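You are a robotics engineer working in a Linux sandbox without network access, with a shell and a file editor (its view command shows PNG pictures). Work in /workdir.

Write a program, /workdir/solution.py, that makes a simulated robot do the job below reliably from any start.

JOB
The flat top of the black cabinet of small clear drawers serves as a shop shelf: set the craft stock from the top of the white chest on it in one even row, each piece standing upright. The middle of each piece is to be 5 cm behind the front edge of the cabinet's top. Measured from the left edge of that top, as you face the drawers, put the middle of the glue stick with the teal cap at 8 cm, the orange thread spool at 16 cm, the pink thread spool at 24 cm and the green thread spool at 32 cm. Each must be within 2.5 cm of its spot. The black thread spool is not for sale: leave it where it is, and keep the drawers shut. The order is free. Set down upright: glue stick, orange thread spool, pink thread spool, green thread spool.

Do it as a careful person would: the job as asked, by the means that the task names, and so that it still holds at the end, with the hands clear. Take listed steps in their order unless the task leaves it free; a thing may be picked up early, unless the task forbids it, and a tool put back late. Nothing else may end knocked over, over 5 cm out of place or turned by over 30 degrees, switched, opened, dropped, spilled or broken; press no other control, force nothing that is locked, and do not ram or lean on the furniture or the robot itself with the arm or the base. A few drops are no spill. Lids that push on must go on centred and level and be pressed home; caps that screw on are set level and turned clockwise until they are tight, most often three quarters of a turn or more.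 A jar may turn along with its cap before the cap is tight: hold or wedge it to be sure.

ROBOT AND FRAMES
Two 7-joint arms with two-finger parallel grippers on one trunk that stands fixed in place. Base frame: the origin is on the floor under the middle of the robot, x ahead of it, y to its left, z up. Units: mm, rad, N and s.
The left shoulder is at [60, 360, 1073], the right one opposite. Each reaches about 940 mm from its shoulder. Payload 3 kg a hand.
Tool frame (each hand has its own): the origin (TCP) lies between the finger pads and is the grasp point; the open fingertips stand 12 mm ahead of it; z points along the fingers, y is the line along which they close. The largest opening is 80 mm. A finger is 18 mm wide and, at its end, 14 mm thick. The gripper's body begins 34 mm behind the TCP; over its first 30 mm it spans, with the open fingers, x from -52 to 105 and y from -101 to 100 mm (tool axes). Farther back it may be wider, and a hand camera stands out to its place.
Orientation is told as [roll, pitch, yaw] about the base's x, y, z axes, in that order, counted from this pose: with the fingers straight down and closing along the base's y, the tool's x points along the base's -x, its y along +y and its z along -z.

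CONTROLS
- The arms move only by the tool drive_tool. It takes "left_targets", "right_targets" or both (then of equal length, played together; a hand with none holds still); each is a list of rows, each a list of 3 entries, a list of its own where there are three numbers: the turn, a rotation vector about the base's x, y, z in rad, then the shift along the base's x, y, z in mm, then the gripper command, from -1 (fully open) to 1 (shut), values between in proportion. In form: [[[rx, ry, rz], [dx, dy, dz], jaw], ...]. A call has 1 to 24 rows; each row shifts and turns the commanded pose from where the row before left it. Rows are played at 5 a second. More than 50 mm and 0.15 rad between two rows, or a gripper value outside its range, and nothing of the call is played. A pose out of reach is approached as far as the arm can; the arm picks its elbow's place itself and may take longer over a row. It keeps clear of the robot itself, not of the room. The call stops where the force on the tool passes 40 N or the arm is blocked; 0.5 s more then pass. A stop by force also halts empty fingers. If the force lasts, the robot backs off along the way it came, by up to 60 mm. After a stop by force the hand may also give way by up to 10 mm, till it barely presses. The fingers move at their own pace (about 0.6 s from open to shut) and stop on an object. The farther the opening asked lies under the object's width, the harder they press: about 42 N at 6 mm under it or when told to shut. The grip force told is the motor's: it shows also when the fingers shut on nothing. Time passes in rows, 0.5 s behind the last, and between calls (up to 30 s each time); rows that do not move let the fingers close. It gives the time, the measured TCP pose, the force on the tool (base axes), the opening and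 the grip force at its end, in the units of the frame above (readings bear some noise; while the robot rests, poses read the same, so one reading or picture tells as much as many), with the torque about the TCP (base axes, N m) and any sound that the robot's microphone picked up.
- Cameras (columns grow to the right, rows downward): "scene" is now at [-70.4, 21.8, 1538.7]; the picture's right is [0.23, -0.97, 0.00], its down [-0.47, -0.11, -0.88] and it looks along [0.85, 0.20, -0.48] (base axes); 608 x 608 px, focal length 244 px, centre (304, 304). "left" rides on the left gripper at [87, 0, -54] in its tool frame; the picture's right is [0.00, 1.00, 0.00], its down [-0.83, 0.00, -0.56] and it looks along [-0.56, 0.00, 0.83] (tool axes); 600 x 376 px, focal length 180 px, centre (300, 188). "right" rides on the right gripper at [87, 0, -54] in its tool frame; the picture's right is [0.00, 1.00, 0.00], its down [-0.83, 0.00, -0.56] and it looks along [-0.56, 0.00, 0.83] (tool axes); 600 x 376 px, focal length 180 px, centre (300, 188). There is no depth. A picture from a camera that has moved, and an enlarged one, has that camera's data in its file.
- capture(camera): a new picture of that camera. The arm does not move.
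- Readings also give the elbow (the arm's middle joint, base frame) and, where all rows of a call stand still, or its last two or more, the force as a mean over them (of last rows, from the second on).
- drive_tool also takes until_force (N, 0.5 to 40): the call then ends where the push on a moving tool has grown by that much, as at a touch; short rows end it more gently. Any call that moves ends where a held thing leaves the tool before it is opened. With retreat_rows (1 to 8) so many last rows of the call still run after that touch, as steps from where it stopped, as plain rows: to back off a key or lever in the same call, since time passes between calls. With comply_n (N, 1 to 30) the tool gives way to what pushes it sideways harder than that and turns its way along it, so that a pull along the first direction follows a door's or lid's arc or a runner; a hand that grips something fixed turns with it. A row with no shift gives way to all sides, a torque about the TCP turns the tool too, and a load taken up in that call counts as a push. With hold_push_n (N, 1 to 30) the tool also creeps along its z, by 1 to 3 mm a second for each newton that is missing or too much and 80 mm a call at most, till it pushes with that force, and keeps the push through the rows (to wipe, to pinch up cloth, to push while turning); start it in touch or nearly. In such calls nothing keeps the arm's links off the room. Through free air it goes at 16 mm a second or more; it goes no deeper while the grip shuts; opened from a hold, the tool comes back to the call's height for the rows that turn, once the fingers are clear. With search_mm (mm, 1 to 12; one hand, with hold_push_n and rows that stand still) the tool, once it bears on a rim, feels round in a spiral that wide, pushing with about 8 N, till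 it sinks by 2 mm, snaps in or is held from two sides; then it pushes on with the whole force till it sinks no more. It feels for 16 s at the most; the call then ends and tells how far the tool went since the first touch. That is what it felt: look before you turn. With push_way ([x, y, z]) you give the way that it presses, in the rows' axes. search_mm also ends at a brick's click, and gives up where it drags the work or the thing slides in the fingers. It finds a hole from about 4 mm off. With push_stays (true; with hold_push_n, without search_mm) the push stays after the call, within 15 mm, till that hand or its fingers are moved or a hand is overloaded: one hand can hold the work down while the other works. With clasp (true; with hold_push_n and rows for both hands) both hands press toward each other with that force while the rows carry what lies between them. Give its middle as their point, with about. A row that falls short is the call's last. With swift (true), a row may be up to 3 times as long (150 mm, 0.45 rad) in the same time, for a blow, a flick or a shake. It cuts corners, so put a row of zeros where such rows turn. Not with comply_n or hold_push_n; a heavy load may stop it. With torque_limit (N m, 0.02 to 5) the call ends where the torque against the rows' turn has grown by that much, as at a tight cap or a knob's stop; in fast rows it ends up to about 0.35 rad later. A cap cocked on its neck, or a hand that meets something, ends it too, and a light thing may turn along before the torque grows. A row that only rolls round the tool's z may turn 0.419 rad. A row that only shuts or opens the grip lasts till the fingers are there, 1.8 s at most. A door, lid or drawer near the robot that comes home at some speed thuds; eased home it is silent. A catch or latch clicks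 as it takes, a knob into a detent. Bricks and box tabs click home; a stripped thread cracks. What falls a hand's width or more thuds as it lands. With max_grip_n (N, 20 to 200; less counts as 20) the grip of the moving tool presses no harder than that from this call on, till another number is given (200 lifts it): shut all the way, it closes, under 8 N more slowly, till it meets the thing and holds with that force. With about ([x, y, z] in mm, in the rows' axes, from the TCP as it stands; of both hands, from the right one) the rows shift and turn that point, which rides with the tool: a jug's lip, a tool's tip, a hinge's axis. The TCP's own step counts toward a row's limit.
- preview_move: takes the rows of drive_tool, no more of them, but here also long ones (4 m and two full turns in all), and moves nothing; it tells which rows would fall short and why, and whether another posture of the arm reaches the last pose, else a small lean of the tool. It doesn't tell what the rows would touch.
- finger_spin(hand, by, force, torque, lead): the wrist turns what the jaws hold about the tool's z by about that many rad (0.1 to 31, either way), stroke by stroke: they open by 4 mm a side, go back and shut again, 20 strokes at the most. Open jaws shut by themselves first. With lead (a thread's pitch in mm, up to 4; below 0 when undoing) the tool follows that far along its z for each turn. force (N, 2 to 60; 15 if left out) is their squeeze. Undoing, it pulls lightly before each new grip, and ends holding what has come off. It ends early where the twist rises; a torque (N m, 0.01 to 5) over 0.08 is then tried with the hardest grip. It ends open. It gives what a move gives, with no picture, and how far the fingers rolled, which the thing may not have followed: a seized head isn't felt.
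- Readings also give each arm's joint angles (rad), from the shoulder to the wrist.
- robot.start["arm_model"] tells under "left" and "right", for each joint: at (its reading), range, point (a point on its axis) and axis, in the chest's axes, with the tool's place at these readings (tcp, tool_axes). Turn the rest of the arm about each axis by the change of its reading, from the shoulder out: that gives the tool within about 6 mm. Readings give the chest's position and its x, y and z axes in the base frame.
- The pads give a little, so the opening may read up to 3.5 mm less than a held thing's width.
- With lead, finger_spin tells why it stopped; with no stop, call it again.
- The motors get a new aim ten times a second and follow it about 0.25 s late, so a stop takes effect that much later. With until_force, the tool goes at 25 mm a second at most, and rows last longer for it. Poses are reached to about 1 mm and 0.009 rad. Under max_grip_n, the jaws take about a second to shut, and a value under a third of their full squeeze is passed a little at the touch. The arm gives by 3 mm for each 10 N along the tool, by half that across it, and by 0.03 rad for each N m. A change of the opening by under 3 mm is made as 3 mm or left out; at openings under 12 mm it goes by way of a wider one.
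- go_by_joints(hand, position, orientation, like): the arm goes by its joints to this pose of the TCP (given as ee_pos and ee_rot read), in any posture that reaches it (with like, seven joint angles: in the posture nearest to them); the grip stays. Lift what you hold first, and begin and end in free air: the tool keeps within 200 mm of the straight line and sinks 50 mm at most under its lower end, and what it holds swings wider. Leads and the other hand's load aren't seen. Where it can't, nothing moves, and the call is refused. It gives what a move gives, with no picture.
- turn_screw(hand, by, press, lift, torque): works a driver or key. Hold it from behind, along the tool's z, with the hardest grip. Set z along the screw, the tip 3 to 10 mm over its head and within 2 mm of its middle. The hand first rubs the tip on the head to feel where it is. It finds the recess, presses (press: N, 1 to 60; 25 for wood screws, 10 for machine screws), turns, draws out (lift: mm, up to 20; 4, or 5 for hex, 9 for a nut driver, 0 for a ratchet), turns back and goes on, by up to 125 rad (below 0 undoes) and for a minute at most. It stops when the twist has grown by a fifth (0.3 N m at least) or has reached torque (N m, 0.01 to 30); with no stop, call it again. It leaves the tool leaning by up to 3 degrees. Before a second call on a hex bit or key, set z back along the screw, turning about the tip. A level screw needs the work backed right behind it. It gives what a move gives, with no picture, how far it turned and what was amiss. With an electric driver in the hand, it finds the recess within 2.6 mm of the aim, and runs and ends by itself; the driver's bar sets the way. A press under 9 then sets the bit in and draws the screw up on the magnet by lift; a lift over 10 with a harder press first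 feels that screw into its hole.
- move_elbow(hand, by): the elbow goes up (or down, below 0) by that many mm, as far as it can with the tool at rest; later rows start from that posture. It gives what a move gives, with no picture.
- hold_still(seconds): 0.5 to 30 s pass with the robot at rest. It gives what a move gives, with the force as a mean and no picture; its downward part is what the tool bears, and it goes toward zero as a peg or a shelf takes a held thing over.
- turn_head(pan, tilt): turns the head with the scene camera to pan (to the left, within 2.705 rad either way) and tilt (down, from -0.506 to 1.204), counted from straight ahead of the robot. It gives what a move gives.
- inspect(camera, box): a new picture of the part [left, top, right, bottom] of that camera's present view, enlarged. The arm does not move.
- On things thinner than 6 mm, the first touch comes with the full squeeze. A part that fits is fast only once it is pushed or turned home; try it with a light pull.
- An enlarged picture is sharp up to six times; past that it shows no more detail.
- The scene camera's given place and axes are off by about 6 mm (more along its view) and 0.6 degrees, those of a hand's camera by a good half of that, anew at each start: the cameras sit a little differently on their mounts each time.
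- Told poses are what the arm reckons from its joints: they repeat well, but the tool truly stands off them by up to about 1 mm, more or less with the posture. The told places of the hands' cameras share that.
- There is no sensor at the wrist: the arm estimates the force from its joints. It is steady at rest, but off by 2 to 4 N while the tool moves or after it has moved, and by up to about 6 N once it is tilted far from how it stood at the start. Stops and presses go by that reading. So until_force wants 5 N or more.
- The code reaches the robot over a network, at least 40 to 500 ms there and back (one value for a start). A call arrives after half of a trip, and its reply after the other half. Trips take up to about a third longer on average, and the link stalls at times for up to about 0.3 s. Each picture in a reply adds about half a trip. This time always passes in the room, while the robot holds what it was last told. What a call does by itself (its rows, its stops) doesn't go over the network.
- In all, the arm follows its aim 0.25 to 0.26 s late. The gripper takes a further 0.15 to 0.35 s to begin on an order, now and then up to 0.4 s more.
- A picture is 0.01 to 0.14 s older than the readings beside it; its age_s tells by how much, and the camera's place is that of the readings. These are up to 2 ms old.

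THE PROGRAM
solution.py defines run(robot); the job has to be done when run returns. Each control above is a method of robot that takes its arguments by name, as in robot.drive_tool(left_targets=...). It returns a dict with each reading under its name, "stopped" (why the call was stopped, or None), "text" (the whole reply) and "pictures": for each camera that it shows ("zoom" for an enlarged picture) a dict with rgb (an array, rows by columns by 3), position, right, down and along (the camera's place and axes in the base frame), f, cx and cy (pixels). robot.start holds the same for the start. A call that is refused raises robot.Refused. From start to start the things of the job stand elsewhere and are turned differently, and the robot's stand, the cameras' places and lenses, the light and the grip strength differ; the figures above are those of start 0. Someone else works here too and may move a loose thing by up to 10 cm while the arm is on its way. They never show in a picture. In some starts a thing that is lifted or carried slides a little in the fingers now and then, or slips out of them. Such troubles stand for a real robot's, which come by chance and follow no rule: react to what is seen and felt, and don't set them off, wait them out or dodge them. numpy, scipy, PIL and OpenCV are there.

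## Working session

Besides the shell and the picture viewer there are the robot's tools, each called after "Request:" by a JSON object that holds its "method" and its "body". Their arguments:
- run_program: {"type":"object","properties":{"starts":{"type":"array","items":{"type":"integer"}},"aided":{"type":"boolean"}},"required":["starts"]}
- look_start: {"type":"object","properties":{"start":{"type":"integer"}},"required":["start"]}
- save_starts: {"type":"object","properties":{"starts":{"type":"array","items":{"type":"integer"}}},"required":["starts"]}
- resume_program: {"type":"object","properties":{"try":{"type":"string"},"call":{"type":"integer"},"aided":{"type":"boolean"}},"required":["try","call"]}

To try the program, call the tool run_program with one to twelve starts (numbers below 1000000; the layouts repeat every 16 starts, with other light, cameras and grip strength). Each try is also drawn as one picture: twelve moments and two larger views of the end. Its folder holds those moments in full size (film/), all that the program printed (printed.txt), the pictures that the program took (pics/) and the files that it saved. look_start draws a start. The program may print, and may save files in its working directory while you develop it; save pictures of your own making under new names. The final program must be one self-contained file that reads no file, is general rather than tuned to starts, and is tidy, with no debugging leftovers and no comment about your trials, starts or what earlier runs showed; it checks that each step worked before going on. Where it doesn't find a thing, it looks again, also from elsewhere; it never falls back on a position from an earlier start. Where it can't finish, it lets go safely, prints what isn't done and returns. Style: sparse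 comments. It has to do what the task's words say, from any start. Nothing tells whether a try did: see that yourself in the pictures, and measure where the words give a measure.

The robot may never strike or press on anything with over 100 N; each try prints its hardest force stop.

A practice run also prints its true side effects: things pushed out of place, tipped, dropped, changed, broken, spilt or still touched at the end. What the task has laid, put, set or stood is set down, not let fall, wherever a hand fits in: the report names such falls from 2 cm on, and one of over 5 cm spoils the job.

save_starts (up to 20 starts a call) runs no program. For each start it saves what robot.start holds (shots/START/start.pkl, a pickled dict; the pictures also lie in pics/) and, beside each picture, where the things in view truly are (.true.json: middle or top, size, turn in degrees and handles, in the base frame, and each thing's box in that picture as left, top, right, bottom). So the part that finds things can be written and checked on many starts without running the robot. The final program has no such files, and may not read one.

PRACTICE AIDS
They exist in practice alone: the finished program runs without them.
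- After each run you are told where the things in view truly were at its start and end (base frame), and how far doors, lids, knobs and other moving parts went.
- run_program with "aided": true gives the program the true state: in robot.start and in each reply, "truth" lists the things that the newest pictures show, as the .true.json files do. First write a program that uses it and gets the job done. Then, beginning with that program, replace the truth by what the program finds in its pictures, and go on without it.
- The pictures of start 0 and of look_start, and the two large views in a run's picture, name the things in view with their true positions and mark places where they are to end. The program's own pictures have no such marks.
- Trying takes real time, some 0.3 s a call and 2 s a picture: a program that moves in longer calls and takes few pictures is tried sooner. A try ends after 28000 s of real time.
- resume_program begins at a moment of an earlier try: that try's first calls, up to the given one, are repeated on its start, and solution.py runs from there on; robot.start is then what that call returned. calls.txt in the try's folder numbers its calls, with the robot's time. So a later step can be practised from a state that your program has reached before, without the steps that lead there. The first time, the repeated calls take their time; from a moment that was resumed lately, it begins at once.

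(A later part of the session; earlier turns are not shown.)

```bash
cd /workdir && cat dev/build.sh && wc -l dev/parts/* && cat dev/parts/1_head.py dev/parts/2_see.py
```

```text
#!/bin/bash
cd /workdir; cat dev/parts/*.py > solution.py; [ "$1" = final ] || cat dev/debug.py $1 >> solution.py; python3 -c "import ast;ast.parse(open('solution.py').read())"; wc -l solution.py
  214 dev/parts/1_head.py
  342 dev/parts/2_see.py
  360 dev/parts/3_plan.py
  151 dev/parts/4_motion.py
  325 dev/parts/5_job.py
 1392 total
"""Sets a glue stick and three thread spools in a row on top of the drawer cabinet.

The left arm does the work, guided by its hand camera. The row is at the end of its reach, so
pieces are taken with a leaning hand. A pose is [x, y, z, tilt, heading]: the TCP in mm, the
fingers' lean from straight down, and the way the camera's side of the hand faces, in degrees.
"""
from collections import Counter
from dataclasses import dataclass, field
from functools import lru_cache

import cv2
import numpy as np
from scipy.spatial.transform import Rotation

UP = np.array([0.0, 0.0, 1.0])
FINGERS_DOWN = np.diag([-1.0, 1.0, -1.0])

GLUE, ORANGE, PINK, GREEN, BLACK = ("glue stick", "orange thread spool", "pink thread spool",
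                                    "green thread spool", "black thread spool")
ROW = {GREEN: 320.0, PINK: 240.0, ORANGE: 160.0, GLUE: 80.0}  # from the top's left edge
ROW_DEPTH = 50.0
ROW_TOLERANCE = 17.0

CABINET_WIDTH, CABINET_DEPTH, CABINET_HEIGHT = 400.0, 160.0, 300.0
CHEST_LEDGE, CHEST_SIDE = 275.0, 100.0  # how far the chest's top juts out round the cabinet

PADS = np.array([0.0, 0.0, 3.0])  # their middle, in the tool's frame
OPENING, WIDE_OPENING = 52.0, 72.0


class Trouble(Exception):
    """A step did not work out."""


def unit(v):
    v = np.asarray(v, float)
    return v / np.linalg.norm(v, axis=-1, keepdims=True)


def level(heading):
    a = np.radians(heading)
    return np.stack([np.cos(a), np.sin(a), np.zeros_like(a)], -1)


def heading_of(v):
    return np.degrees(np.arctan2(v[1], v[0]))


def angle_between(a, b):
    return np.degrees(np.arccos(np.clip((a * b).sum(-1), -1, 1)))


def tool_axes(pose):
    """The tool's x, y and z as the columns of a matrix, for one pose or many."""
    pose = np.asarray(pose, float)
    tilt, ahead = np.radians(pose[..., 3:4]), level(pose[..., 4])
    x = np.cos(tilt) * ahead + np.sin(tilt) * UP
    z = np.sin(tilt) * ahead - np.cos(tilt) * UP
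    return np.stack([x, np.cross(z, x), z], -1)


def shifted(pose, by):
    pose = np.array(pose, float)
    pose[..., :3] += by
    return pose


def box_corners(low, high):
    return np.array(np.meshgrid(*zip(low, high)), float).reshape(3, -1).T


@dataclass(frozen=True)
class Shape:
    radius: float
    height: float
    grip: float  # height at which the pads take it
    tilt: float  # the hand's best tilt for that
    lean: float  # it still comes to stand if let go at this angle
    makeshift: tuple  # other heights to take it at when it lies, and by how much askew at most


SPOOL = Shape(13.7, 43.0, 24.0, 46.0, 13.0, ((4, 15), (21.5, 30), (39, 15)))
STICK = Shape(12.2, 91.0, 54.0, 55.0, 6.0, ((12, 45), (30, 45), (54, 45), (79, 45)))
SHAPES = {GREEN: SPOOL, PINK: SPOOL, ORANGE: SPOOL, GLUE: STICK, BLACK: SPOOL}


@dataclass
class Piece:
    name: str
    foot: np.ndarray
    axis: np.ndarray = field(default_factory=UP.copy)

    @classmethod
    def resting(cls, name, point, axis):
        """The piece standing or lying with its middle over a point of a surface."""
        shape = SHAPES[name]
        rise = shape.height / 2 if abs(axis[2]) > 0.5 else shape.radius
        return cls(name, point + rise * UP - axis * shape.height / 2, axis)

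    @property
    def shape(self):
        return SHAPES[self.name]

    @property
    def middle(self):
        return self.at(self.shape.height / 2)

    @property
    def upright(self):
        return self.axis[2] > 0.5

    @property
    def lying(self):
        return abs(self.axis[2]) <= 0.5

    def at(self, height):
        return self.foot + np.multiply.outer(height, self.axis)

    @property
    def lowest(self):
        along = self.axis[2]
        return (self.foot[2] + min(along, 0) * self.shape.height
                - self.shape.radius * np.sqrt(max(1 - along ** 2, 0)))

    def reversed(self):
        return Piece(self.name, self.at(self.shape.height), -self.axis)

    def turned(self, angle, pivot):
        turn = Rotation.from_euler("z", angle, degrees=True)
        return Piece(self.name, pivot + turn.apply(self.foot - pivot), turn.apply(self.axis))

    def to_tool(self, position, axes):
        return Piece(self.name, (self.foot - position) @ axes, self.axis @ axes)

    def to_base(self, position, axes):
        return Piece(self.name, position + axes @ self.foot, axes @ self.axis)

    def distance(self, other):
        """How far either end is from the same end of the other."""
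        ends = np.array([0, self.shape.height])
        return np.linalg.norm(self.at(ends) - other.at(ends), axis=1).max()

    def core(self):
        return self.at(np.linspace(0, self.shape.height, int(self.shape.height / 8) + 2))

    def gap(self, other):
        span = np.linalg.norm(self.core()[:, None] - other.core(), axis=2).min()
        return span - self.shape.radius - other.shape.radius

    def skin(self):
        a = unit(np.cross(self.axis, UP if self.lying else [1.0, 0, 0]))
        ring = level(np.arange(0, 360, 36.0)) @ [a, np.cross(self.axis, a), self.axis]
        return (self.core()[:, None] + self.shape.radius * ring).reshape(-1, 3)


@dataclass
class Cabinet:
    """Its frame starts at the top's front left corner: x runs back, y to the left, z up."""
    corner: np.ndarray
    yaw: float

    @property
    def axes(self):
        return np.array([level(self.yaw), level(self.yaw + 90), UP])

    def to_base(self, points):
        return self.corner + np.asarray(points, float) @ self.axes

    def to_local(self, points):
        return (points - self.corner) @ self.axes.T

    def pose(self, x, y, z, tilt, heading=0.0):
        return np.array([*self.to_base([x, y, z]), tilt, heading])

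    def home(self, tilt=30.0, heading=0.0):
        return self.pose(-170, -180, 60, tilt, heading)

    def home_for(self, pose):
        """Home, with the hand turned part of the way toward a pose."""
        return self.home(*np.clip(pose[3:], 0, [65, 30]))

    def aloft(self):
        return self.pose(-260, -180, 120, 30)

    def drawn_back(self, pose, most=np.inf):
        """A pose moved away from the drawers, till the hand can turn freely."""
        back = self.to_local(pose[:3])[0] - self.to_local(self.home()[:3])[0]
        return shifted(pose, -np.clip(back, 0, most) * self.axes[0])

    def spot(self, name):
        return self.to_base([ROW_DEPTH, -ROW[name], 0])

    @property
    def base(self):
        return self.corner[2] - CABINET_HEIGHT

    def carries(self, point):
        return point[2] > self.corner[2] - 30

    def body(self):
        return self.to_base(box_corners([0, -CABINET_WIDTH, -CABINET_HEIGHT], [CABINET_DEPTH, 0, 0]))

    def chest(self):
        return self.to_base(box_corners([-CHEST_LEDGE, -CABINET_WIDTH - CHEST_SIDE, -CABINET_HEIGHT],
                                        [CABINET_DEPTH, CHEST_SIDE, -CABINET_HEIGHT]))

    def surface_under(self, point):
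        """Height of the cabinet's or chest's top under a point, or None."""
        x, y, _ = self.to_local(point)
        if 0 < x < CABINET_DEPTH and -CABINET_WIDTH < y < 0:
            return self.corner[2]
        if -CHEST_LEDGE < x < CABINET_DEPTH and -CABINET_WIDTH - CHEST_SIDE < y < CHEST_SIDE:
            return self.base
        return None


# ---------------------------------------------------------------- seeing

# Hue, its tolerance, and the saturation from which a pixel counts as that colour.
COLOURS = {"orange": (23, 12, 0.55), "wood": (28, 18, 0.24), "pink": (337, 30, 0.16),
           "green": (125, 26, 0.2), "teal": (177, 26, 0.16)}
# Coloured bands as (colour, from, to, radius, weight), the most telling one first.
FLANGES = (("wood", 0, 6, 13.5, 1), ("wood", 37, 43, 13.5, 1))
BANDS = {GREEN: (("green", 6, 37, 11, 1),),
         PINK: (("pink", 6, 37, 11, 1),),
         ORANGE: (("wood", 6, 37, 11, 0.5), ("orange", 6, 37, 11, 0.5), *FLANGES),
         BLACK: (*FLANGES[::-1], ("black", 6, 37, 11, 1)),
         GLUE: (("teal", 65, 91, 12.2, 1), ("teal", 0, 10, 11.5, 1))}
ENDS = {ORANGE: "wood", BLACK: "wood", GLUE: "teal"}
SURE, LIKELY = 0.45, 0.3  # shares of a piece's looks that the pictures must bear out


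def climb(merit, start, spread, rounds=9, tries=120):
    """Maximises a function of many guesses at once by a narrowing random search."""
    rng = np.random.default_rng(0)
    best, scatter = np.array(start, float), np.diag(np.square(spread))
    for _ in range(rounds):
        guesses = np.vstack([best, rng.multivariate_normal(best, scatter, tries)])
        values = merit(guesses)
        elite = guesses[np.argsort(-values)[:tries // 8]]
        best, scatter = elite[0], 0.2 * scatter + 0.8 * np.cov(elite.T)
    return best, values.max()


class View:
    """A picture with its camera."""

    def __init__(self, picture, white=1.0):
        self.origin = np.array(picture["position"])
        self.axes = np.array([picture["right"], picture["down"], picture["along"]])
        self.f, self.centre = picture["f"], np.array([picture["cx"], picture["cy"]]) - 0.5
        self.rgb = cv2.GaussianBlur(np.float32(picture["rgb"] / white), (0, 0), 0.7)
        self.log = np.log(self.rgb + 12)
        self.light = self.log.mean(2)
        self.clear_to = np.full(self.light.shape, 1e4, np.float32)
        self.telling, self.cues = {}, {}

    def project(self, points):
        local = np.float32(points - self.origin) @ np.float32(self.axes.T)
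        depth = np.maximum(local[..., 2:], 1)
        return np.float32(local[..., :2] * self.f / depth + self.centre), depth[..., 0]

    @staticmethod
    def read(image, pixels, outside=0.0):
        return cv2.remap(image, pixels, None, cv2.INTER_LINEAR, borderValue=outside)

    def shows(self, pixels, depth):
        return depth < cv2.remap(self.clear_to, pixels, None, cv2.INTER_NEAREST)

    def outline(self, corners):
        """The pixels that a convex body covers, of which a part may lie behind the camera."""
        mask = np.zeros(self.light.shape, np.uint8)
        ahead = (corners - self.origin) @ self.axes[2] - 10
        front, behind = corners[ahead > 0], corners[ahead <= 0]
        if len(front):
            share = ahead[ahead > 0] / (ahead[ahead > 0] - ahead[ahead <= 0, None])
            cuts = front + share[..., None] * (behind[:, None] - front)
            pixels = self.project(np.vstack([front, *cuts]))[0]
            cv2.fillConvexPoly(mask, cv2.convexHull(np.int32(pixels.round())), 1)
        return mask

    def block(self, corners):
        """Notes that a convex body hides what lies behind it."""
        covered = self.outline(corners) > 0
        self.clear_to[covered] = np.minimum(self.clear_to[covered], self.project(corners)[1].mean())

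    def mark_furniture(self, cabinet):
        """Wood and black only tell of a spool where the background is neither."""
        chest, body = self.outline(cabinet.chest()), self.outline(cabinet.body())
        self.telling = {"wood": chest | body, "black": chest > body}

    def on_plane(self, pixel, height):
        ray = np.append((pixel - self.centre) / self.f, 1) @ self.axes
        return self.origin + ray * (height - self.origin[2]) / min(ray[2], -0.01)

    def cue(self, colour):
        """From 1 where a pixel has this colour to -1 where it has not."""
        if colour not in self.cues:
            hue, saturation, value = cv2.split(cv2.cvtColor(self.rgb, cv2.COLOR_RGB2HSV))
            if colour == "black":
                cue = np.clip((0.45 - value / np.percentile(value, 70)) / 0.12, -1, 1)
            else:
                middle, tolerance, least = COLOURS[colour]
                off = np.abs((hue - middle + 180) % 360 - 180)
                strength = saturation * value / (value + 12)
                cue = np.clip(np.minimum((tolerance - off) / 6, (strength - least) / 0.08), -1, 1)
            self.cues[colour] = np.float32(np.where(self.telling.get(colour, True), cue,
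                                                    np.minimum(cue, 0.2)))
        return self.cues[colour]

    def contrast(self, dark, light, blur=0.0):
        """How well points that should be dark stand out from their light partners, up to 1."""
        image = cv2.GaussianBlur(self.light, (0, 0), blur) if blur else self.light
        (a, depth), (b, _) = self.project(dark), self.project(light)
        seen = self.shows(a, depth) & self.shows(b, depth)
        return (np.tanh((self.read(image, b) - self.read(image, a)) / 0.6) * seen).mean(-1)


def edge_pairs(start, end, outward, n):
    """Points along a line, each with a partner beside it."""
    line = np.linspace(start, end, n + 2)[1:-1]
    return np.stack([line, line + outward])


def cabinet_pairs(margin):
    """Dark and light points of the cabinet: the bars between its drawers and its top's rim."""
    ys = np.linspace(-6.5, 6.5 - CABINET_WIDTH, 5)
    zs = np.linspace(-6.5, 2.5 - CABINET_HEIGHT, 5)
    pairs = []
    for left, right in zip(ys, ys[1:]):
        for top, bottom in zip(zs, zs[1:]):
            pairs += [edge_pairs([4, left, top], [4, left, bottom], [0, -margin, 0], 2),
                      edge_pairs([4, right, top], [4, right, bottom], [0, margin, 0], 2),
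                      edge_pairs([4, left, top], [4, right, top], [0, 0, -margin], 2),
                      edge_pairs([4, left, bottom], [4, right, bottom], [0, 0, margin], 2)]
    inset = margin / 2 + 2.5
    left, right, back = -inset, inset - CABINET_WIDTH, CABINET_DEPTH - inset
    pairs += [edge_pairs([0, left, 0], [back, left, 0], [0, margin, 0], 10),
              edge_pairs([0, right, 0], [back, right, 0], [0, -margin, 0], 10),
              edge_pairs([back, left, 0], [back, right, 0], [margin, 0, 0], 20)]
    return np.concatenate(pairs, 1)


def cabinet_merit(views, guesses, margin, blur=0.0):
    """For guesses [x, y, z, yaw] of the cabinet's corner."""
    axes = np.stack([level(guesses[:, 3]), level(guesses[:, 3] + 90),
                     np.tile(UP, (len(guesses), 1))], 1)
    dark, light = (guesses[:, None, :3] + points @ axes for points in cabinet_pairs(margin))
    return np.mean([view.contrast(dark, light, blur) for view in views], 0)


def fit_cabinet(views, guess, spread):
    best = np.append(guess.corner, guess.yaw)
    best, _ = climb(lambda g: cabinet_merit(views, g, 16, 2), best, [spread] * 3 + [3], tries=400)
    best, merit = climb(lambda g: cabinet_merit(views, g, 9), best, [5, 5, 5, 1])
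    return Cabinet(best[:3], best[3]), merit


def find_cabinet(view):
    """Searches the space that the arm can serve."""
    grid = np.mgrid[600:1101:25, 0:801:16, 900:1351:16, 0:1].reshape(4, -1).T.astype(float)
    merit = np.concatenate([cabinet_merit([view], part, 30, 2) for part in np.array_split(grid, 20)])
    fits = [fit_cabinet([view], Cabinet(grid[i, :3], 0.0), 15) for i in np.argsort(-merit)[:4]]
    return max(fits, key=lambda fit: fit[1])


def pad_pairs(width):
    """Dark and light points round the outlines of both pads, in the tool's frame."""
    side, tip, rear, inner, outer = 8.0, 10.0, -5.5, width / 2 + 1, width / 2 + 9
    pairs = np.concatenate([
        edge_pairs([side, inner, tip - 1], [side, outer, tip - 1], [0, 0, 2], 8),
        edge_pairs([1 - side, inner, rear], [1 - side, outer, rear], [-2, 0, 0], 8),
        edge_pairs([side, outer - 1, tip], [side, outer - 1, rear], [0, 2, 0], 6),
        edge_pairs([side, outer - 1, rear], [-side, outer - 1, rear], [0, 2, 0], 6),
        edge_pairs([-side, inner + 1, tip], [-side, inner + 1, rear], [0, -2, 0], 6)], 1)
    return np.concatenate([pairs, pairs * [1, -1, 1]], 1)


def fit_mount(view, axes, width, told):
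    """The camera's true place in the tool's frame, from where it sees the pads."""
    dark, light = pad_pairs(width)

    def merit(mounts, blur):
        a, b = (view.origin + (points - mounts[:, None]) @ axes.T for points in (dark, light))
        return view.contrast(a, b, blur)

    mount, _ = climb(lambda m: merit(m, 2.5), told, [4, 4, 4], tries=400)
    return climb(lambda m: merit(m, 0), mount, [1, 1, 1])


@lru_cache
def patches(name):
    """The coloured parts of a piece as (colour, points, normals, areas, hidden by its ends).
    The z axis is the piece's own; of its sides only the half toward +x is given."""
    shape, parts = SHAPES[name], []
    turn = np.radians(np.arange(-82.5, 90, 15))
    out = np.stack([np.cos(turn), np.sin(turn), 0 * turn], 1)
    for colour, low, high, radius, weight in BANDS[name]:
        n = int(np.ceil((high - low) / 3))
        heights = low + (np.arange(n) + 0.5) * (high - low) / n
        points = (radius * out + heights[:, None, None] * UP).reshape(-1, 3)
        area = weight * np.pi * radius * (high - low) / len(points)
        sunk = (low, high) if radius < shape.radius - 1.5 else None
        parts.append((colour, points, np.tile(out, (n, 1)), area, sunk))
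    if name in ENDS:
        k = np.arange(60) + 0.5
        disc = shape.radius * np.sqrt(k / 60)[:, None] * level(137.5 * k)
        for points, normal in ((disc, -UP), (disc + shape.height * UP, UP)):
            parts.append((ENDS[name], points, np.tile(normal, (60, 1)),
                          np.pi * shape.radius ** 2 / 60, None))
    return parts


def evidence(view, name, feet, axes, distance):
    """How much of a piece a view bears out, and how much it could, for many poses (in mm2)."""
    shape = SHAPES[name]
    eye = view.origin - feet
    rise = (eye * axes).sum(1, keepdims=True)
    front = eye - rise * axes + 1e-6
    reach = np.linalg.norm(front, axis=1, keepdims=True)
    frames = np.stack([front / reach, np.cross(axes, front / reach), axes], 1)
    eye = np.hstack([reach, 0 * reach, rise])[:, None]

    def project(points):
        return view.project(feet[:, None] + points @ frames)

    def facing(points, normals):
        rays = eye - points
        span = np.linalg.norm(rays, axis=2)
        return np.maximum((rays * normals).sum(2), 0) / span, (distance / span) ** 2

    terms = []
    for colour, points, normals, area, sunk in patches(name):
        pixels, depth = project(points)
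        slant, nearness = facing(points, normals)
        weight = area * slant * nearness * view.shows(pixels, depth)
        if sunk:
            share = np.abs(np.clip(rise, *sunk) - points[:, 2]) / (np.abs(rise - points[:, 2]) + 0.1)
            past = points[:, :2] + share[..., None] * (eye[..., :2] - points[:, :2])
            weight *= np.clip(np.linalg.norm(past, axis=2) - shape.radius + 0.5, 0, 1)
        terms.append((weight, view.read(view.cue(colour), pixels)))

    ring = level(np.arange(0, 360, 15.0))
    for end, normal in ((0 * UP, -UP), (shape.height * UP, UP)):
        (a, depth), (b, _) = (project(end + (shape.radius + d) * ring) for d in (-1.3, 1.3))
        step = np.linalg.norm(view.read(view.log, a) - view.read(view.log, b), axis=2)
        slant = facing(end[None], normal)[0]
        terms.append((8 * np.minimum(3 * slant, 1) * view.shows(a, depth), np.tanh(step / 0.25)))
    if shape is SPOOL:
        top = shape.height * UP
        (a, depth), (b, _) = (project(top + r * ring[::2]) for r in (1.8, 5.5))
        step = view.read(view.light, b) - view.read(view.light, a)
        slant = facing(top[None], UP)[0]
        terms.append((25 * slant * view.shows(a, depth), 1.6 * np.tanh(step / 0.4) - 0.6))
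    return sum((w * cue).sum(1) for w, cue in terms), sum(w.sum(1) for w, _ in terms)


def spill(view, piece):
    """How much of its colour lies just outside a piece's outline (in mm2)."""
    depth = view.project(piece.middle)[1]
    scale = view.f / depth
    away = cv2.distanceTransform(1 - view.outline(piece.skin()), cv2.DIST_L2, 3)
    around = (2 * scale < away) & (away < 12 * scale) & (depth < view.clear_to)
    return (view.cue(BANDS[piece.name][0][0])[around] > 0.25).sum() / scale ** 2


@dataclass
class Match:
    piece: Piece
    found: float
    possible: float

    @property
    def share(self):
        return self.found / max(self.possible, 300)

    @property
    def merit(self):
        return self.found + 70 * self.piece.upright


def fit_piece(views, piece, shifts, turn=None, pivot=None, stiffness=0.0):
    """Moves a piece till it matches the views: by multiples of the shifts, and by a multiple
    of a rotation vector about the pivot. The stiffness is what a multiple of 1 costs."""
    pivot = piece.middle if pivot is None else pivot

    def posed(guesses):
        feet, axes = piece.foot, np.tile(piece.axis, (len(guesses), 1))
        if turn is not None:
            turns = Rotation.from_rotvec(guesses[:, -1:] * turn)
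            feet, axes = pivot + turns.apply(piece.foot - pivot), turns.apply(piece.axis)
        return feet + guesses[:, :len(shifts)] @ shifts, axes

    def total(guesses):
        return sum(np.array(evidence(view, piece.name, *posed(guesses),
                                     np.linalg.norm(view.origin - piece.middle))) for view in views)

    n = len(shifts) + (turn is not None)
    best, _ = climb(lambda g: total(g)[0] - stiffness * (g ** 2).sum(1), np.zeros(n), np.ones(n),
                    rounds=n + 4)
    (foot,), (axis,) = posed(best[None])
    fitted, (found, possible) = Piece(piece.name, foot, axis), total(best[None])[:, 0]
    return Match(fitted, found - sum(spill(view, fitted) for view in views), possible)


def fit_resting(views, piece):
    """Fits a piece on its surface, either way round."""
    shifts = 5 * np.eye(3)[:2]
    match = fit_piece(views, piece, shifts, 0.2 * UP if piece.lying else None, stiffness=1)
    other = fit_piece(views, match.piece.reversed(), shifts / 3, stiffness=1)
    return other if other.found > match.found + 40 else match


def guesses_from_colour(view, name, cabinet):
    """Ways in which the piece could rest where the view shows a patch of its colour."""
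    colour, low, high, _, _ = BANDS[name][0]
    _, _, stats, centres = cv2.connectedComponentsWithStats(np.uint8(view.cue(colour) > 0))
    for area, centre in zip(stats[1:, cv2.CC_STAT_AREA], centres[1:]):
        for height in (cabinet.corner[2], cabinet.base):
            size = area * (view.project(view.on_plane(centre, height))[1] / view.f) ** 2
            if not 60 < size < 9000 or height > view.origin[2] - 50:
                continue
            for axis in (UP, -UP, *level(np.arange(0, 360, 20.0))):
                piece = Piece.resting(name, height * UP, axis)
                band = piece.at((low + high) / 2)
                piece.foot = piece.foot + view.on_plane(centre, band[2]) - band
                if cabinet.surface_under(piece.middle) == height:
                    yield piece


def search(views, name, cabinet, taken=()):
    """The best match for a piece anywhere on the furniture but in the others' places."""
    guesses = [piece for view in views for piece in guesses_from_colour(view, name, cabinet)
               if all(np.linalg.norm(piece.middle - other.middle) > 20 for other in taken)]
    matches = []
    for rise, count in ((1, 2), (0, 3), (-1, 1)):
        group = [piece for piece in guesses if piece.axis[2] == rise]
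        if group:
            feet, axes = np.array([(piece.foot, piece.axis) for piece in group]).transpose(1, 0, 2)
            middles = feet + axes * SHAPES[name].height / 2
            found = sum(evidence(view, name, feet, axes,
                                 np.linalg.norm(view.origin - middles, axis=1)[:, None])[0]
                        for view in views)
            matches += [fit_resting(views, group[i]) for i in np.argsort(-found)[:count]]
    matches = [match for match in matches if match.share > SURE
               and cabinet.surface_under(match.piece.middle)
               and all(match.piece.gap(other) > -10 for other in taken)]
    return max(matches, key=lambda match: match.merit, default=None)


def colour_cast(view, cabinet):
    """The tint of the chest's white top."""
    grid = np.mgrid[30 - CHEST_LEDGE:-30:20, -CABINET_WIDTH:0:20, -CABINET_HEIGHT:0:CABINET_HEIGHT]
    pixels, depth = view.project(cabinet.to_base(grid.reshape(3, 1, -1).T))
    rgb = view.read(view.rgb, pixels)[view.shows(pixels, depth)]
    return np.median(rgb / rgb.mean(1, keepdims=True), 0)
```

```bash
cd /workdir && cat dev/parts/3_plan.py dev/parts/4_motion.py
```

```text
# ---------------------------------------------------------------- planning

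FAR = 3000.0
# Space to keep out of, in the cabinet's frame, as rows of low and high corner.
FURNITURE = np.array([
    [[-8, -CABINET_WIDTH, -FAR], [FAR, 0, -20]],  # drawers with their pulls
    [[0, -CABINET_WIDTH, -FAR], [FAR, 0, 0]],
    [[-CHEST_LEDGE - 10, -FAR, -FAR], [FAR, FAR, -CABINET_HEIGHT]],
    [[-FAR, CHEST_SIDE + 35, -FAR], [FAR, FAR, FAR]],  # side wall
    [[CABINET_DEPTH, -FAR, -FAR], [FAR, FAR, FAR]],  # back wall
    [[-FAR, CHEST_SIDE - 15, -FAR], [-400, FAR, -170]],  # window sill
    [[-FAR, -FAR, -FAR], [FAR, -CABINET_WIDTH - CHEST_SIDE - 50, -190]],  # table and its load
    [[-50, -FAR, 370], [FAR, FAR, FAR]],  # wall shelf
    [[100, -FAR, 200], [FAR, FAR, FAR]],  # its brackets
])


def hand_boxes(opening):
    gap = opening / 2
    return np.array([
        [[-22, -102, -65], [22, 102, -34]], [[-32, -104, -108], [32, 104, -60]],
        [[-35, -100, -137], [35, 92, -108]], [[-52, -17, -80], [-25, 17, -44]],
        [[30, -8, -95], [80, 8, -62]], [[78, -14, -80], [96, 14, -48]],
        [[90, -14, -76], [108, 14, -60]],
        [[-9, gap, -8], [9, gap + 14, 12]], [[-9, -gap - 14, -8], [9, -gap, 12]],
        [[-11, gap, -34], [11, gap + 26, -8]], [[-11, -gap - 26, -34], [11, -gap, -8]]], float)


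def box_edges(boxes):
    """The corners of boxes, and points along their edges in y."""
    return np.array([[x, y, z] for low, high in boxes for x in (low[0], high[0])
                     for z in (low[2], high[2])
                     for y in np.linspace(low[1], high[1], 2 + int((high[1] - low[1]) / 40))])


def box_distance(points, boxes):
    """Signed distance from the nearest box to each point."""
    best = np.full(points.shape[:-1], np.inf, np.float32)
    x, y, z = np.moveaxis(points.astype(np.float32), -1, 0)
    for low, high in boxes.astype(np.float32):
        a, b, c = (np.maximum(l - v, v - h) for v, l, h in zip((x, y, z), low, high))
        outside = np.sqrt(np.maximum(a, 0) ** 2 + np.maximum(b, 0) ** 2 + np.maximum(c, 0) ** 2)
        best = np.minimum(best, outside + np.minimum(np.maximum(np.maximum(a, b), c), 0))
    return best


def distance_from(pieces, points):
    gaps = [np.linalg.norm(points[..., None, :] - piece.core(), axis=-1).min(-1) - piece.shape.radius
            for piece in pieces]
    return np.min([np.full(points.shape[:-1], FAR), *gaps], 0)


class Arm:
    """Kinematics of the left arm for many postures at once, its links as spheres."""

    def __init__(self, start):
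        model, axes = start["arm_model"]["left"], np.array(start["chest axes"])
        origin = np.array(start["chest position"])
        self.zero, self.range = np.array(model["at"]), np.array(model["range"])
        self.points = origin + np.array(model["point"]) @ axes
        self.axes = unit(np.array(model["axis"]) @ axes)
        self.tcp = origin + np.array(model["tcp"]) @ axes
        self.tool = (np.array(model["tool_axes"]) @ axes).T
        elbow, wrist = self.points[3], self.points[4]
        back, side = self.axes[4], -self.axes[5]
        self.spheres = [(3, elbow + s * self.axes[3], 62) for s in (-45, 45)]
        self.spheres += [(4, wrist + b * back + s * side, r) for b, s, r in (
            (330, 0, 62), (260, 0, 60), (195, 30, 58), (135, 72, 44), (70, 85, 44), (0, 75, 58),
            (0, 0, 54))]
        self.spheres += [(5, self.tcp - d * self.tool[:, 2], 50) for d in (150, 195, 240)]
        self.radii = np.array([r for _, _, r in self.spheres])

    def forward(self, q):
        """TCP, tool axes, Jacobian (in m and rad) and the spheres' centres."""
        turn, shift = np.tile(np.eye(3), (len(q), 1, 1)), np.zeros((len(q), 3))
        links, points, axes = [], [], []
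        for i, (point, axis) in enumerate(zip(self.points, self.axes)):
            points.append(turn @ point + shift)
            axes.append(turn @ axis)
            turn = turn @ Rotation.from_rotvec(np.outer(q[:, i] - self.zero[i], axis)).as_matrix()
            shift = points[-1] - turn @ point
            links.append((turn, shift))
        tcp, points, axes = turn @ self.tcp + shift, np.stack(points, 1), np.stack(axes, 1)
        jacobian = np.concatenate([np.cross(axes, tcp[:, None] - points) / 1000, axes], 2)
        centres = np.stack([links[i][0] @ c + links[i][1] for i, c, _ in self.spheres], 1)
        return tcp, turn @ self.tool, jacobian.transpose(0, 2, 1), centres

    def track(self, q, poses):
        """One step to nearby poses with the least joint motion, as the controller makes it.
        Gives the joints, the spheres, and how far the posture is from a limit (1 will do)."""
        want = tool_axes(poses)
        for last in (False, False, False, True):
            tcp, axes, jacobian, centres = self.forward(q)
            twist = 0.5 * np.cross(axes, want, axis=1).sum(2)
            error = np.concatenate([(poses[:, :3] - tcp) / 1000, twist], 1)
            if not last:
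                square = jacobian @ jacobian.transpose(0, 2, 1) + 1e-5 * np.eye(6)
                step = np.einsum("nji,nj->ni", jacobian,
                                 np.linalg.solve(square, error[..., None])[..., 0])
                q = q + step / np.maximum(1, np.abs(step).max(1, keepdims=True) / 0.4)
        to_limit = np.minimum(q - self.range[:, 0], self.range[:, 1] - q).min(1)
        ease = np.minimum(to_limit / 0.25, np.linalg.svd(jacobian, compute_uv=False)[:, -1] / 0.025)
        return q, centres, np.where(np.abs(error).max(1) < 0.002, ease, 0)


def stride(a, b):
    """Length of the way between poses in mm, a degree counting as 4 mm."""
    d = np.abs(b - a)
    return np.maximum(np.linalg.norm(d[..., :3], axis=-1), 4 * np.hypot(d[..., 3], d[..., 4]))


@dataclass
class Way:
    """Waypoints from home to where a piece is taken or set down. The last one before that
    pose is `loaded` with the piece in the hand and `empty` without."""
    home: np.ndarray
    far: np.ndarray
    loaded: np.ndarray
    pose: np.ndarray
    empty: np.ndarray
    held: Piece  # in the tool's frame
    opening: float
    merit: float
    askew: bool
    room: float = 0.0

    @property
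    def kind(self):
        return tuple(np.round(self.held.axis, 2) + 0.0)

    def shift(self, by):
        self.loaded, self.pose, self.empty = shifted([self.loaded, self.pose, self.empty], by)


@dataclass
class Move:
    pick: Way
    place: Way
    goal: Piece

    @property
    def room(self):
        return min(self.pick.room, self.place.room)

    @property
    def merit(self):
        return (min(self.room, 12) + self.pick.merit / 2 + self.place.merit
                - abs(self.place.pose[3] - self.goal.shape.tilt) / 4)


class Planner:
    ROOMY, ENOUGH, LEAST = 18.0, 9.0, 4.0  # clearances in mm
    TILTS = np.arange(-45, 81, 5.0)

    def __init__(self, arm, cabinet, home_joints):
        self.arm, self.cabinet, self.home_joints = arm, cabinet, home_joints

    def way_to(self, pose, held, merit, askew=False):
        cabinet = self.cabinet
        if cabinet.carries(pose):
            loaded, empty = shifted(pose, 16 * UP), shifted(pose, -60 * tool_axes(pose)[:, 2])
            far = shifted(loaded, -(cabinet.to_local(pose[:3])[0] + 75) * cabinet.axes[0])
        else:
            loaded, empty, far = (shifted(pose, rise * UP) for rise in (25, 60, 120))
            if askew:
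                loaded = cabinet.drawn_back(shifted(pose, 3 * UP), 45)
        opening = WIDE_OPENING if askew or abs(held.axis[1]) > 0.5 else OPENING
        merit -= abs(pose[4] - heading_of(pose[:3] - self.arm.points[0])) / 25
        return Way(cabinet.home_for(pose), far, loaded, pose, empty, held, opening, merit, askew)

    def hand_room(self, poses, others, opening):
        boxes, axes = hand_boxes(opening), tool_axes(poses)
        edges = poses[:, None, :3] + box_edges(boxes) @ axes.transpose(0, 2, 1)
        # The surfaces' heights are known better than anything else: count them as roomier.
        room = box_distance(self.cabinet.to_local(edges) + 3 * UP, FURNITURE).min(1)
        for piece in others:
            near = np.linalg.norm(poses[:, :3] - piece.middle, axis=1) < 230
            if near.any():
                skin = (piece.skin() - poses[near, None, :3]) @ axes[near]
                room[near] = np.minimum(room[near], box_distance(skin, boxes).min(1))
        return room

    def arm_room(self, centres, others):
        room = np.minimum(box_distance(self.cabinet.to_local(centres), FURNITURE),
                          distance_from(others, centres))
        return (room - self.arm.radii).min(1) - 10

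    def path_room(self, paths, joints, others, opening, held=None):
        """Least clearance along each path. One that takes the arm near its limits counts as
        too tight, but as better than a collision. A straight wrist may flip, so it counts as
        rather tight."""
        q, room = np.tile(joints, (len(paths), 1)), np.full(len(paths), self.ROOMY)
        stops = paths.transpose(1, 0, 2)
        for here, there in zip(stops, stops[1:]):
            n = int(stride(here, there).max() / 25) + 1
            for k in range(1, n + 1):
                live = room >= (0 if held else self.LEAST)
                if not live.any():
                    return room
                poses = (here + (there - here) * k / n)[live]
                q[live], centres, ease = self.arm.track(q[live], poses)
                rooms = [room[live], self.hand_room(poses, others, opening),
                         self.arm_room(centres, others),
                         np.maximum(self.ENOUGH + 20 * (ease - 1), self.LEAST - 1),
                         np.maximum(60 * q[live, 5], 6 + 10 * np.clip(q[live, 5], -0.1, 0.1))]
                if held:
                    core = poses[:, None, :3] + held.core() @ tool_axes(poses).transpose(0, 2, 1)
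                    rooms.append(distance_from(others, core).min(1) - held.shape.radius)
                room[live] = np.min(rooms, 0)
        return room

    def swing_room(self, joints, goal, others):
        """Least clearance while the joints turn evenly from one posture to another."""
        tcp, axes, _, centres = self.arm.forward(np.linspace(joints, goal, 25))
        edges = tcp[:, None] + box_edges(hand_boxes(WIDE_OPENING)) @ axes.transpose(0, 2, 1)
        return min(box_distance(self.cabinet.to_local(edges), FURNITURE).min(),
                   distance_from(others, edges).min(), self.arm_room(centres, others).min())

    def routes(self, start, joints, way, others):
        """Lists of waypoints that carry a piece toward a way's end. The first ones keep low
        over the chest and go up or down close to the cabinet, far from the chest's edge."""
        cabinet, carries = self.cabinet, self.cabinet.carries
        lowest = max(pose[2] - CABINET_HEIGHT * carries(pose) for pose in (start, way.pose))

        def leg(pose, over_chest, at_cabinet, back, turn):
            if not carries(pose):
                pose = shifted(pose, (lowest + over_chest - pose[2]) * UP)
                return [pose, cabinet.drawn_back(pose, 2 * back)]
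            pose = cabinet.drawn_back(pose, back)
            return [pose, np.array([*pose[:2], lowest + at_cabinet, pose[3], pose[4] + turn])]

        if carries(start) and carries(way.pose):
            routes = [[way.far] * 4]
        else:
            sizes = [(low, high, back, turn) for high in (25, 60, 120, 180, 240)
                     for back in (0, 25, 50) for low in (25, 60, 120) if low <= high
                     for turn in (25, 0)]
            routes = [leg(start, *size) + leg(way.far, *size)[::-1] for size in sizes]
        routes.append([leg(start, 120, 0, 0, 0)[0], cabinet.home_for(start), way.home, way.far])
        paths = np.array([[start, *route, way.loaded, way.pose] for route in routes])
        room = self.path_room(paths, joints, others, 30, way.held)
        order = np.argsort(-np.minimum(room.round(), self.ENOUGH), kind="stable")
        return [routes[i] for i in order if room[i] >= self.LEAST - 1] or routes[-1:]

    def clearest(self, ways, others):
        """The best of the ways for each kind of hold."""
        best = {}
        for opening in {way.opening for way in ways}:
            group = [way for way in ways if way.opening == opening]
            room = self.hand_room(np.array([way.pose for way in group]), others, opening)
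            group = [way for way, r in zip(group, room) if r >= self.LEAST]
            if not group:
                continue
            paths = np.array([[self.cabinet.home(), way.home, way.far, way.loaded, way.pose]
                              + [way.empty] * int(self.cabinet.carries(way.pose)) for way in group])
            for way, room in zip(group, self.path_room(paths, self.home_joints, others, opening)):
                way.room, rival = room, best.get(way.kind)
                if room >= self.LEAST and not (rival and rival.room + rival.merit > room + way.merit):
                    best[way.kind] = way
        return best

    def turns(self, piece):
        """The hand's tilts and headings that are worth trying on a piece."""
        if piece.lying:
            headings = [h for h in heading_of(piece.axis) + np.arange(-180, 361, 90)
                        if -50 <= h <= 230]
        elif self.cabinet.carries(piece.middle):
            headings = np.arange(-30, 46, 7.5)
        else:
            headings = np.arange(-45, 226, 15.0)
        return np.array([[0, 0, 0, tilt, heading] for tilt in self.TILTS for heading in headings])

    def picks(self, piece, along=0.0, swing=0.0):
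        """Ways to take a piece by its sides or, if it is short and lying, by its ends. At need
        the pads take it farther along, or askew, so that it swings round as they close."""
        ways, shape = [], piece.shape
        grip = shape.grip if piece.axis[2] > -0.5 else shape.height / 2
        swung = piece.turned(swing, piece.at(grip + along))
        for pose in self.turns(swung):
            axes = tool_axes(pose)
            if abs(axes[:, 1] @ swung.axis) < 0.5:
                point = swung.at(grip + along)
            elif shape is SPOOL and abs(swing) < 20:
                point = swung.middle + along * level(pose[4]) / 2
            else:
                continue
            pose[:3] = point + 3 * UP * piece.lying - axes @ PADS
            way = self.way_to(pose, swung.to_tool(pose[:3], axes),
                              -abs(along) / 8 - abs(swing) / 5, swing != 0)
            skin = (np.vstack([piece.skin(), swung.skin()]) - pose[:3]) @ axes
            if box_distance(skin, hand_boxes(way.opening)).min() > self.LEAST:
                ways.append(way)
        return ways

    def makeshift_picks(self, piece, others):
        """Ways to get a lying piece out of a tight place. One that is caught against the
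        cabinet swings the rest of the way round as it is drawn back."""
        shape, ways = piece.shape, []
        for height, most in shape.makeshift:
            for swing in range(-most, most + 1, 15):
                swung = piece.turned(swing, piece.at(height))
                if not swing or all(swung.gap(other) > 2 for other in others):
                    ways += self.picks(piece, height - shape.grip, swing)
        return ways

    def places(self, held, goal, lean):
        """Ways to set a held piece down, leaning by so many degrees at most."""
        poses, ways = self.turns(goal), []
        askew = angle_between(tool_axes(poses) @ held.axis, goal.axis)
        for pose, angle in zip(poses[askew <= lean], askew[askew <= lean]):
            turned = held.to_base(np.zeros(3), tool_axes(pose))
            pose[:3] = *(goal.foot - turned.foot)[:2], goal.lowest - turned.lowest
            ways.append(self.way_to(pose, held, -angle / 2))
        return ways

    def place(self, held, goal, others):
        ways = self.clearest(self.places(held, goal, held.shape.lean), others)
        return next(iter(ways.values()), None)

    def move(self, piece, goal, others, picks=None):
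        """The best way to bring a piece to a goal, or None."""
        picks = picks or self.picks(piece)
        lean = 1 if abs(piece.axis[2] - goal.axis[2]) < 0.5 else piece.shape.lean
        holds = {way.kind: way.held for way in picks}
        places = self.clearest([way for held in holds.values()
                                for way in self.places(held, goal, lean)], others)
        picks = self.clearest([way for way in picks if way.kind in places], others)
        moves = [Move(pick, places[kind], goal) for kind, pick in picks.items()]
        return max(moves, default=None, key=lambda move: move.merit)

    def stages(self, name, others, near):
        """Free places in the middle of the chest: standing, lying, or else upside down."""
        points = self.cabinet.to_base([[x, y, -CABINET_HEIGHT] for x in (-200, -160)
                                       for y in range(-340, -39, 30)])
        for axis in (UP, *level(np.array([180.0, 135.0, 90.0])), -UP):
            free = []
            for point in points:
                stage = Piece.resting(name, point, axis)
                gap = min([120] + [stage.gap(other) for other in others])
                if gap > 35:
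                    off = np.linalg.norm(point - near) + 2 * np.linalg.norm(point - points.mean(0))
                    free.append((off / 10 - gap, stage))
            yield from (stage for _, stage in sorted(free, key=lambda f: f[0])[:5:2])

    def detour(self, piece, goal, others):
        """A move to a place on the chest from which the goal is easier to reach, or None."""
        picks = self.clearest(self.picks(piece), others)
        makeshift = piece.lying and not picks
        if makeshift:
            picks = self.clearest(self.makeshift_picks(piece, others), others)
        fallback = None
        for stage in self.stages(piece.name, others, piece.middle):
            if picks and stage.distance(piece) > 25 and (stage.lying or not makeshift):
                move = self.move(piece, stage, others, list(picks.values()))
                if move and self.move(stage, goal, others):
                    return move
                fallback = fallback or move
        return fallback


# ---------------------------------------------------------------- the hand and its camera

class Hand:
    """The left hand: drives it through poses and keeps its newest readings."""
    FAST, CARRYING, SLOW = 30.0, 20.0, 12.0  # mm a row

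    def __init__(self, robot):
        self.robot, self.readings, self.opening = robot, robot.start, 80.0

    @property
    def position(self):
        return np.array(self.readings["left_ee_pos"])

    @property
    def axes(self):
        return Rotation.from_euler("xyz", self.readings["left_ee_rot"]).as_matrix() @ FINGERS_DOWN

    @property
    def pose(self):
        _, y, z = self.axes.T
        heading = (np.degrees(np.arctan2(y[0], -y[1])) + 90) % 360 - 90
        tilt = np.degrees(np.arctan2(z @ level(heading), -z[2]))
        return np.array([*self.position, tilt, heading])

    @property
    def joints(self):
        return np.array(self.readings["left_joint angles"])

    @property
    def flipped(self):
        return abs(self.joints[4]) > np.pi / 2 and self.joints[5] < -0.3

    @property
    def width(self):
        return self.readings["left_grip_width"]

    @property
    def gripping(self):
        return self.opening == 0 and self.width > 8

    def rows(self, poses):
        position, axes, rows = self.position, self.axes, []
        for pose in poses:
            turn = Rotation.from_matrix(tool_axes(pose) @ axes.T).as_rotvec()
            rows.append([turn.tolist(), (pose[:3] - position).tolist(), 1 - self.opening / 40])
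            position, axes = pose[:3], tool_axes(pose)
        return rows

    def reaches(self, *waypoints):
        stops = [self.pose, *waypoints]
        poses = [pose for here, there in zip(stops, stops[1:])
                 for pose in np.linspace(here, there, int(stride(here, there) / 120) + 2)[1:]]
        reply = self.robot.preview_move(left_targets=self.rows(poses[:24]))
        return "left hand would fall short" not in reply

    def play(self, poses, **options):
        """One row to each pose. Gives the reason of a stop, or None."""
        for part in np.array_split(poses, (len(poses) + 23) // 24):
            self.readings = self.robot.drive_tool(left_targets=self.rows(part), **options)
            if self.readings["stopped"] or stride(self.pose, part[-1]) > 15:
                return self.readings["stopped"] or "out of reach"
        return None

    def go(self, *waypoints, step=None):
        """Through the waypoints, slowing at each of them."""
        step = step or (self.CARRYING if self.gripping else self.FAST)
        poses = []
        for here, there in zip([self.pose, *waypoints], waypoints):
            share = np.linspace(0, 1, int(np.ceil(1.3 * stride(here, there) / step)) + 1)[1:]
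            share -= 0.3 * np.sin(2 * np.pi * share) / (2 * np.pi)
            poses += list(here + np.outer(share, there - here))
        stopped = poses and self.play(np.array(poses))
        if stopped:
            raise Trouble(f"the hand stopped on its way: {stopped}")

    def feel_down(self, height):
        """Sinks to a height at most, till it touches something. Tells whether it did."""
        depth = self.position[2] - height
        drops = np.linspace(0, depth, max(int(depth / 2), 1) + 1)[1:]
        poses = shifted(np.tile(self.pose, (len(drops), 1)), -np.outer(drops, UP))
        return self.play(poses, until_force=6) is not None

    def raise_elbow(self):
        """The elbow drifts sideways as the hand turns. This brings it back to the top."""
        if abs(self.joints[2]) > 0.35:
            self.readings = self.robot.move_elbow(hand="left", by=200)

    def swing(self, pose, joints):
        """Goes by the joints to a pose, in the posture nearest to the given one."""
        orientation = Rotation.from_matrix(tool_axes(pose) @ FINGERS_DOWN).as_euler("xyz")
        try:
            self.readings = self.robot.go_by_joints(hand="left", position=pose[:3].tolist(),
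                                                    orientation=orientation.tolist(),
                                                    like=joints.tolist())
        except self.robot.Refused as reason:
            raise Trouble(f"the arm could not change its posture: {reason}") from reason

    def set_opening(self, opening):
        if opening != self.opening:
            self.opening = opening
            still = [[0, 0, 0], [0, 0, 0], 1 - opening / 40]
            self.readings = self.robot.drive_tool(left_targets=[still] * 3)


class Eye:
    """The left hand's camera."""

    def __init__(self, hand, cabinet):
        self.hand, self.cabinet = hand, cabinet
        self.mount, self.white = None, 1.0

    def picture(self, area=None):
        """The whole picture, or an enlarged one of the part that shows some points."""
        robot = self.hand.robot
        picture = robot.capture(camera="left")["pictures"]["left"]
        if area is None:
            return picture
        pixels, size = View(picture).project(area)[0], picture["rgb"].shape[1::-1]
        box = np.clip([pixels.min(0) - 10, pixels.max(0) + 10], 0, size).astype(int)
        return robot.inspect(camera="left", box=box.ravel().tolist())["pictures"]["zoom"]

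    def calibrate(self):
        view, hand = View(self.picture()), self.hand
        told = (view.origin - hand.position) @ hand.axes
        mount, merit = fit_mount(view, hand.axes, hand.width, told)
        self.mount = mount if merit > 0.5 and np.linalg.norm(mount - told) < 14 else told

    def view(self, area=None):
        view, hand = View(self.picture(area), self.white), self.hand
        view.origin = hand.position + hand.axes @ self.mount
        gap = hand.width / 2
        pad = box_corners([-9, gap, -6], [9, gap + 12, 11])
        finger = np.vstack([box_corners([-10, gap + 8, -6], [10, gap + 16, -6]),
                            box_corners([-10, gap + 16, -34], [10, gap + 32, -34])])
        palm = box_corners([-22, -102, -60], [22, 102, -34])
        for part in (palm, pad, finger, pad * [1, -1, 1], finger * [1, -1, 1]):
            view.block(hand.position + part @ hand.axes.T)
        view.mark_furniture(self.cabinet)
        return view

    def in_hand(self, view, held):
        """Fits the held piece, which can slide along the pads and turn between them, or
        gives None."""
        position, axes = self.hand.position, self.hand.axes
        shifts = np.array([12 * UP, 7 * level(self.hand.pose[4]), 1.2 * axes[:, 1]])
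        turn = np.radians(1.25 * held.shape.lean) * axes[:, 1]
        match = fit_piece([view], held.to_base(position, axes), shifts, turn,
                          position + axes @ PADS, stiffness=48)
        return match.piece.to_tool(position, axes) if match.share > LIKELY else None
```

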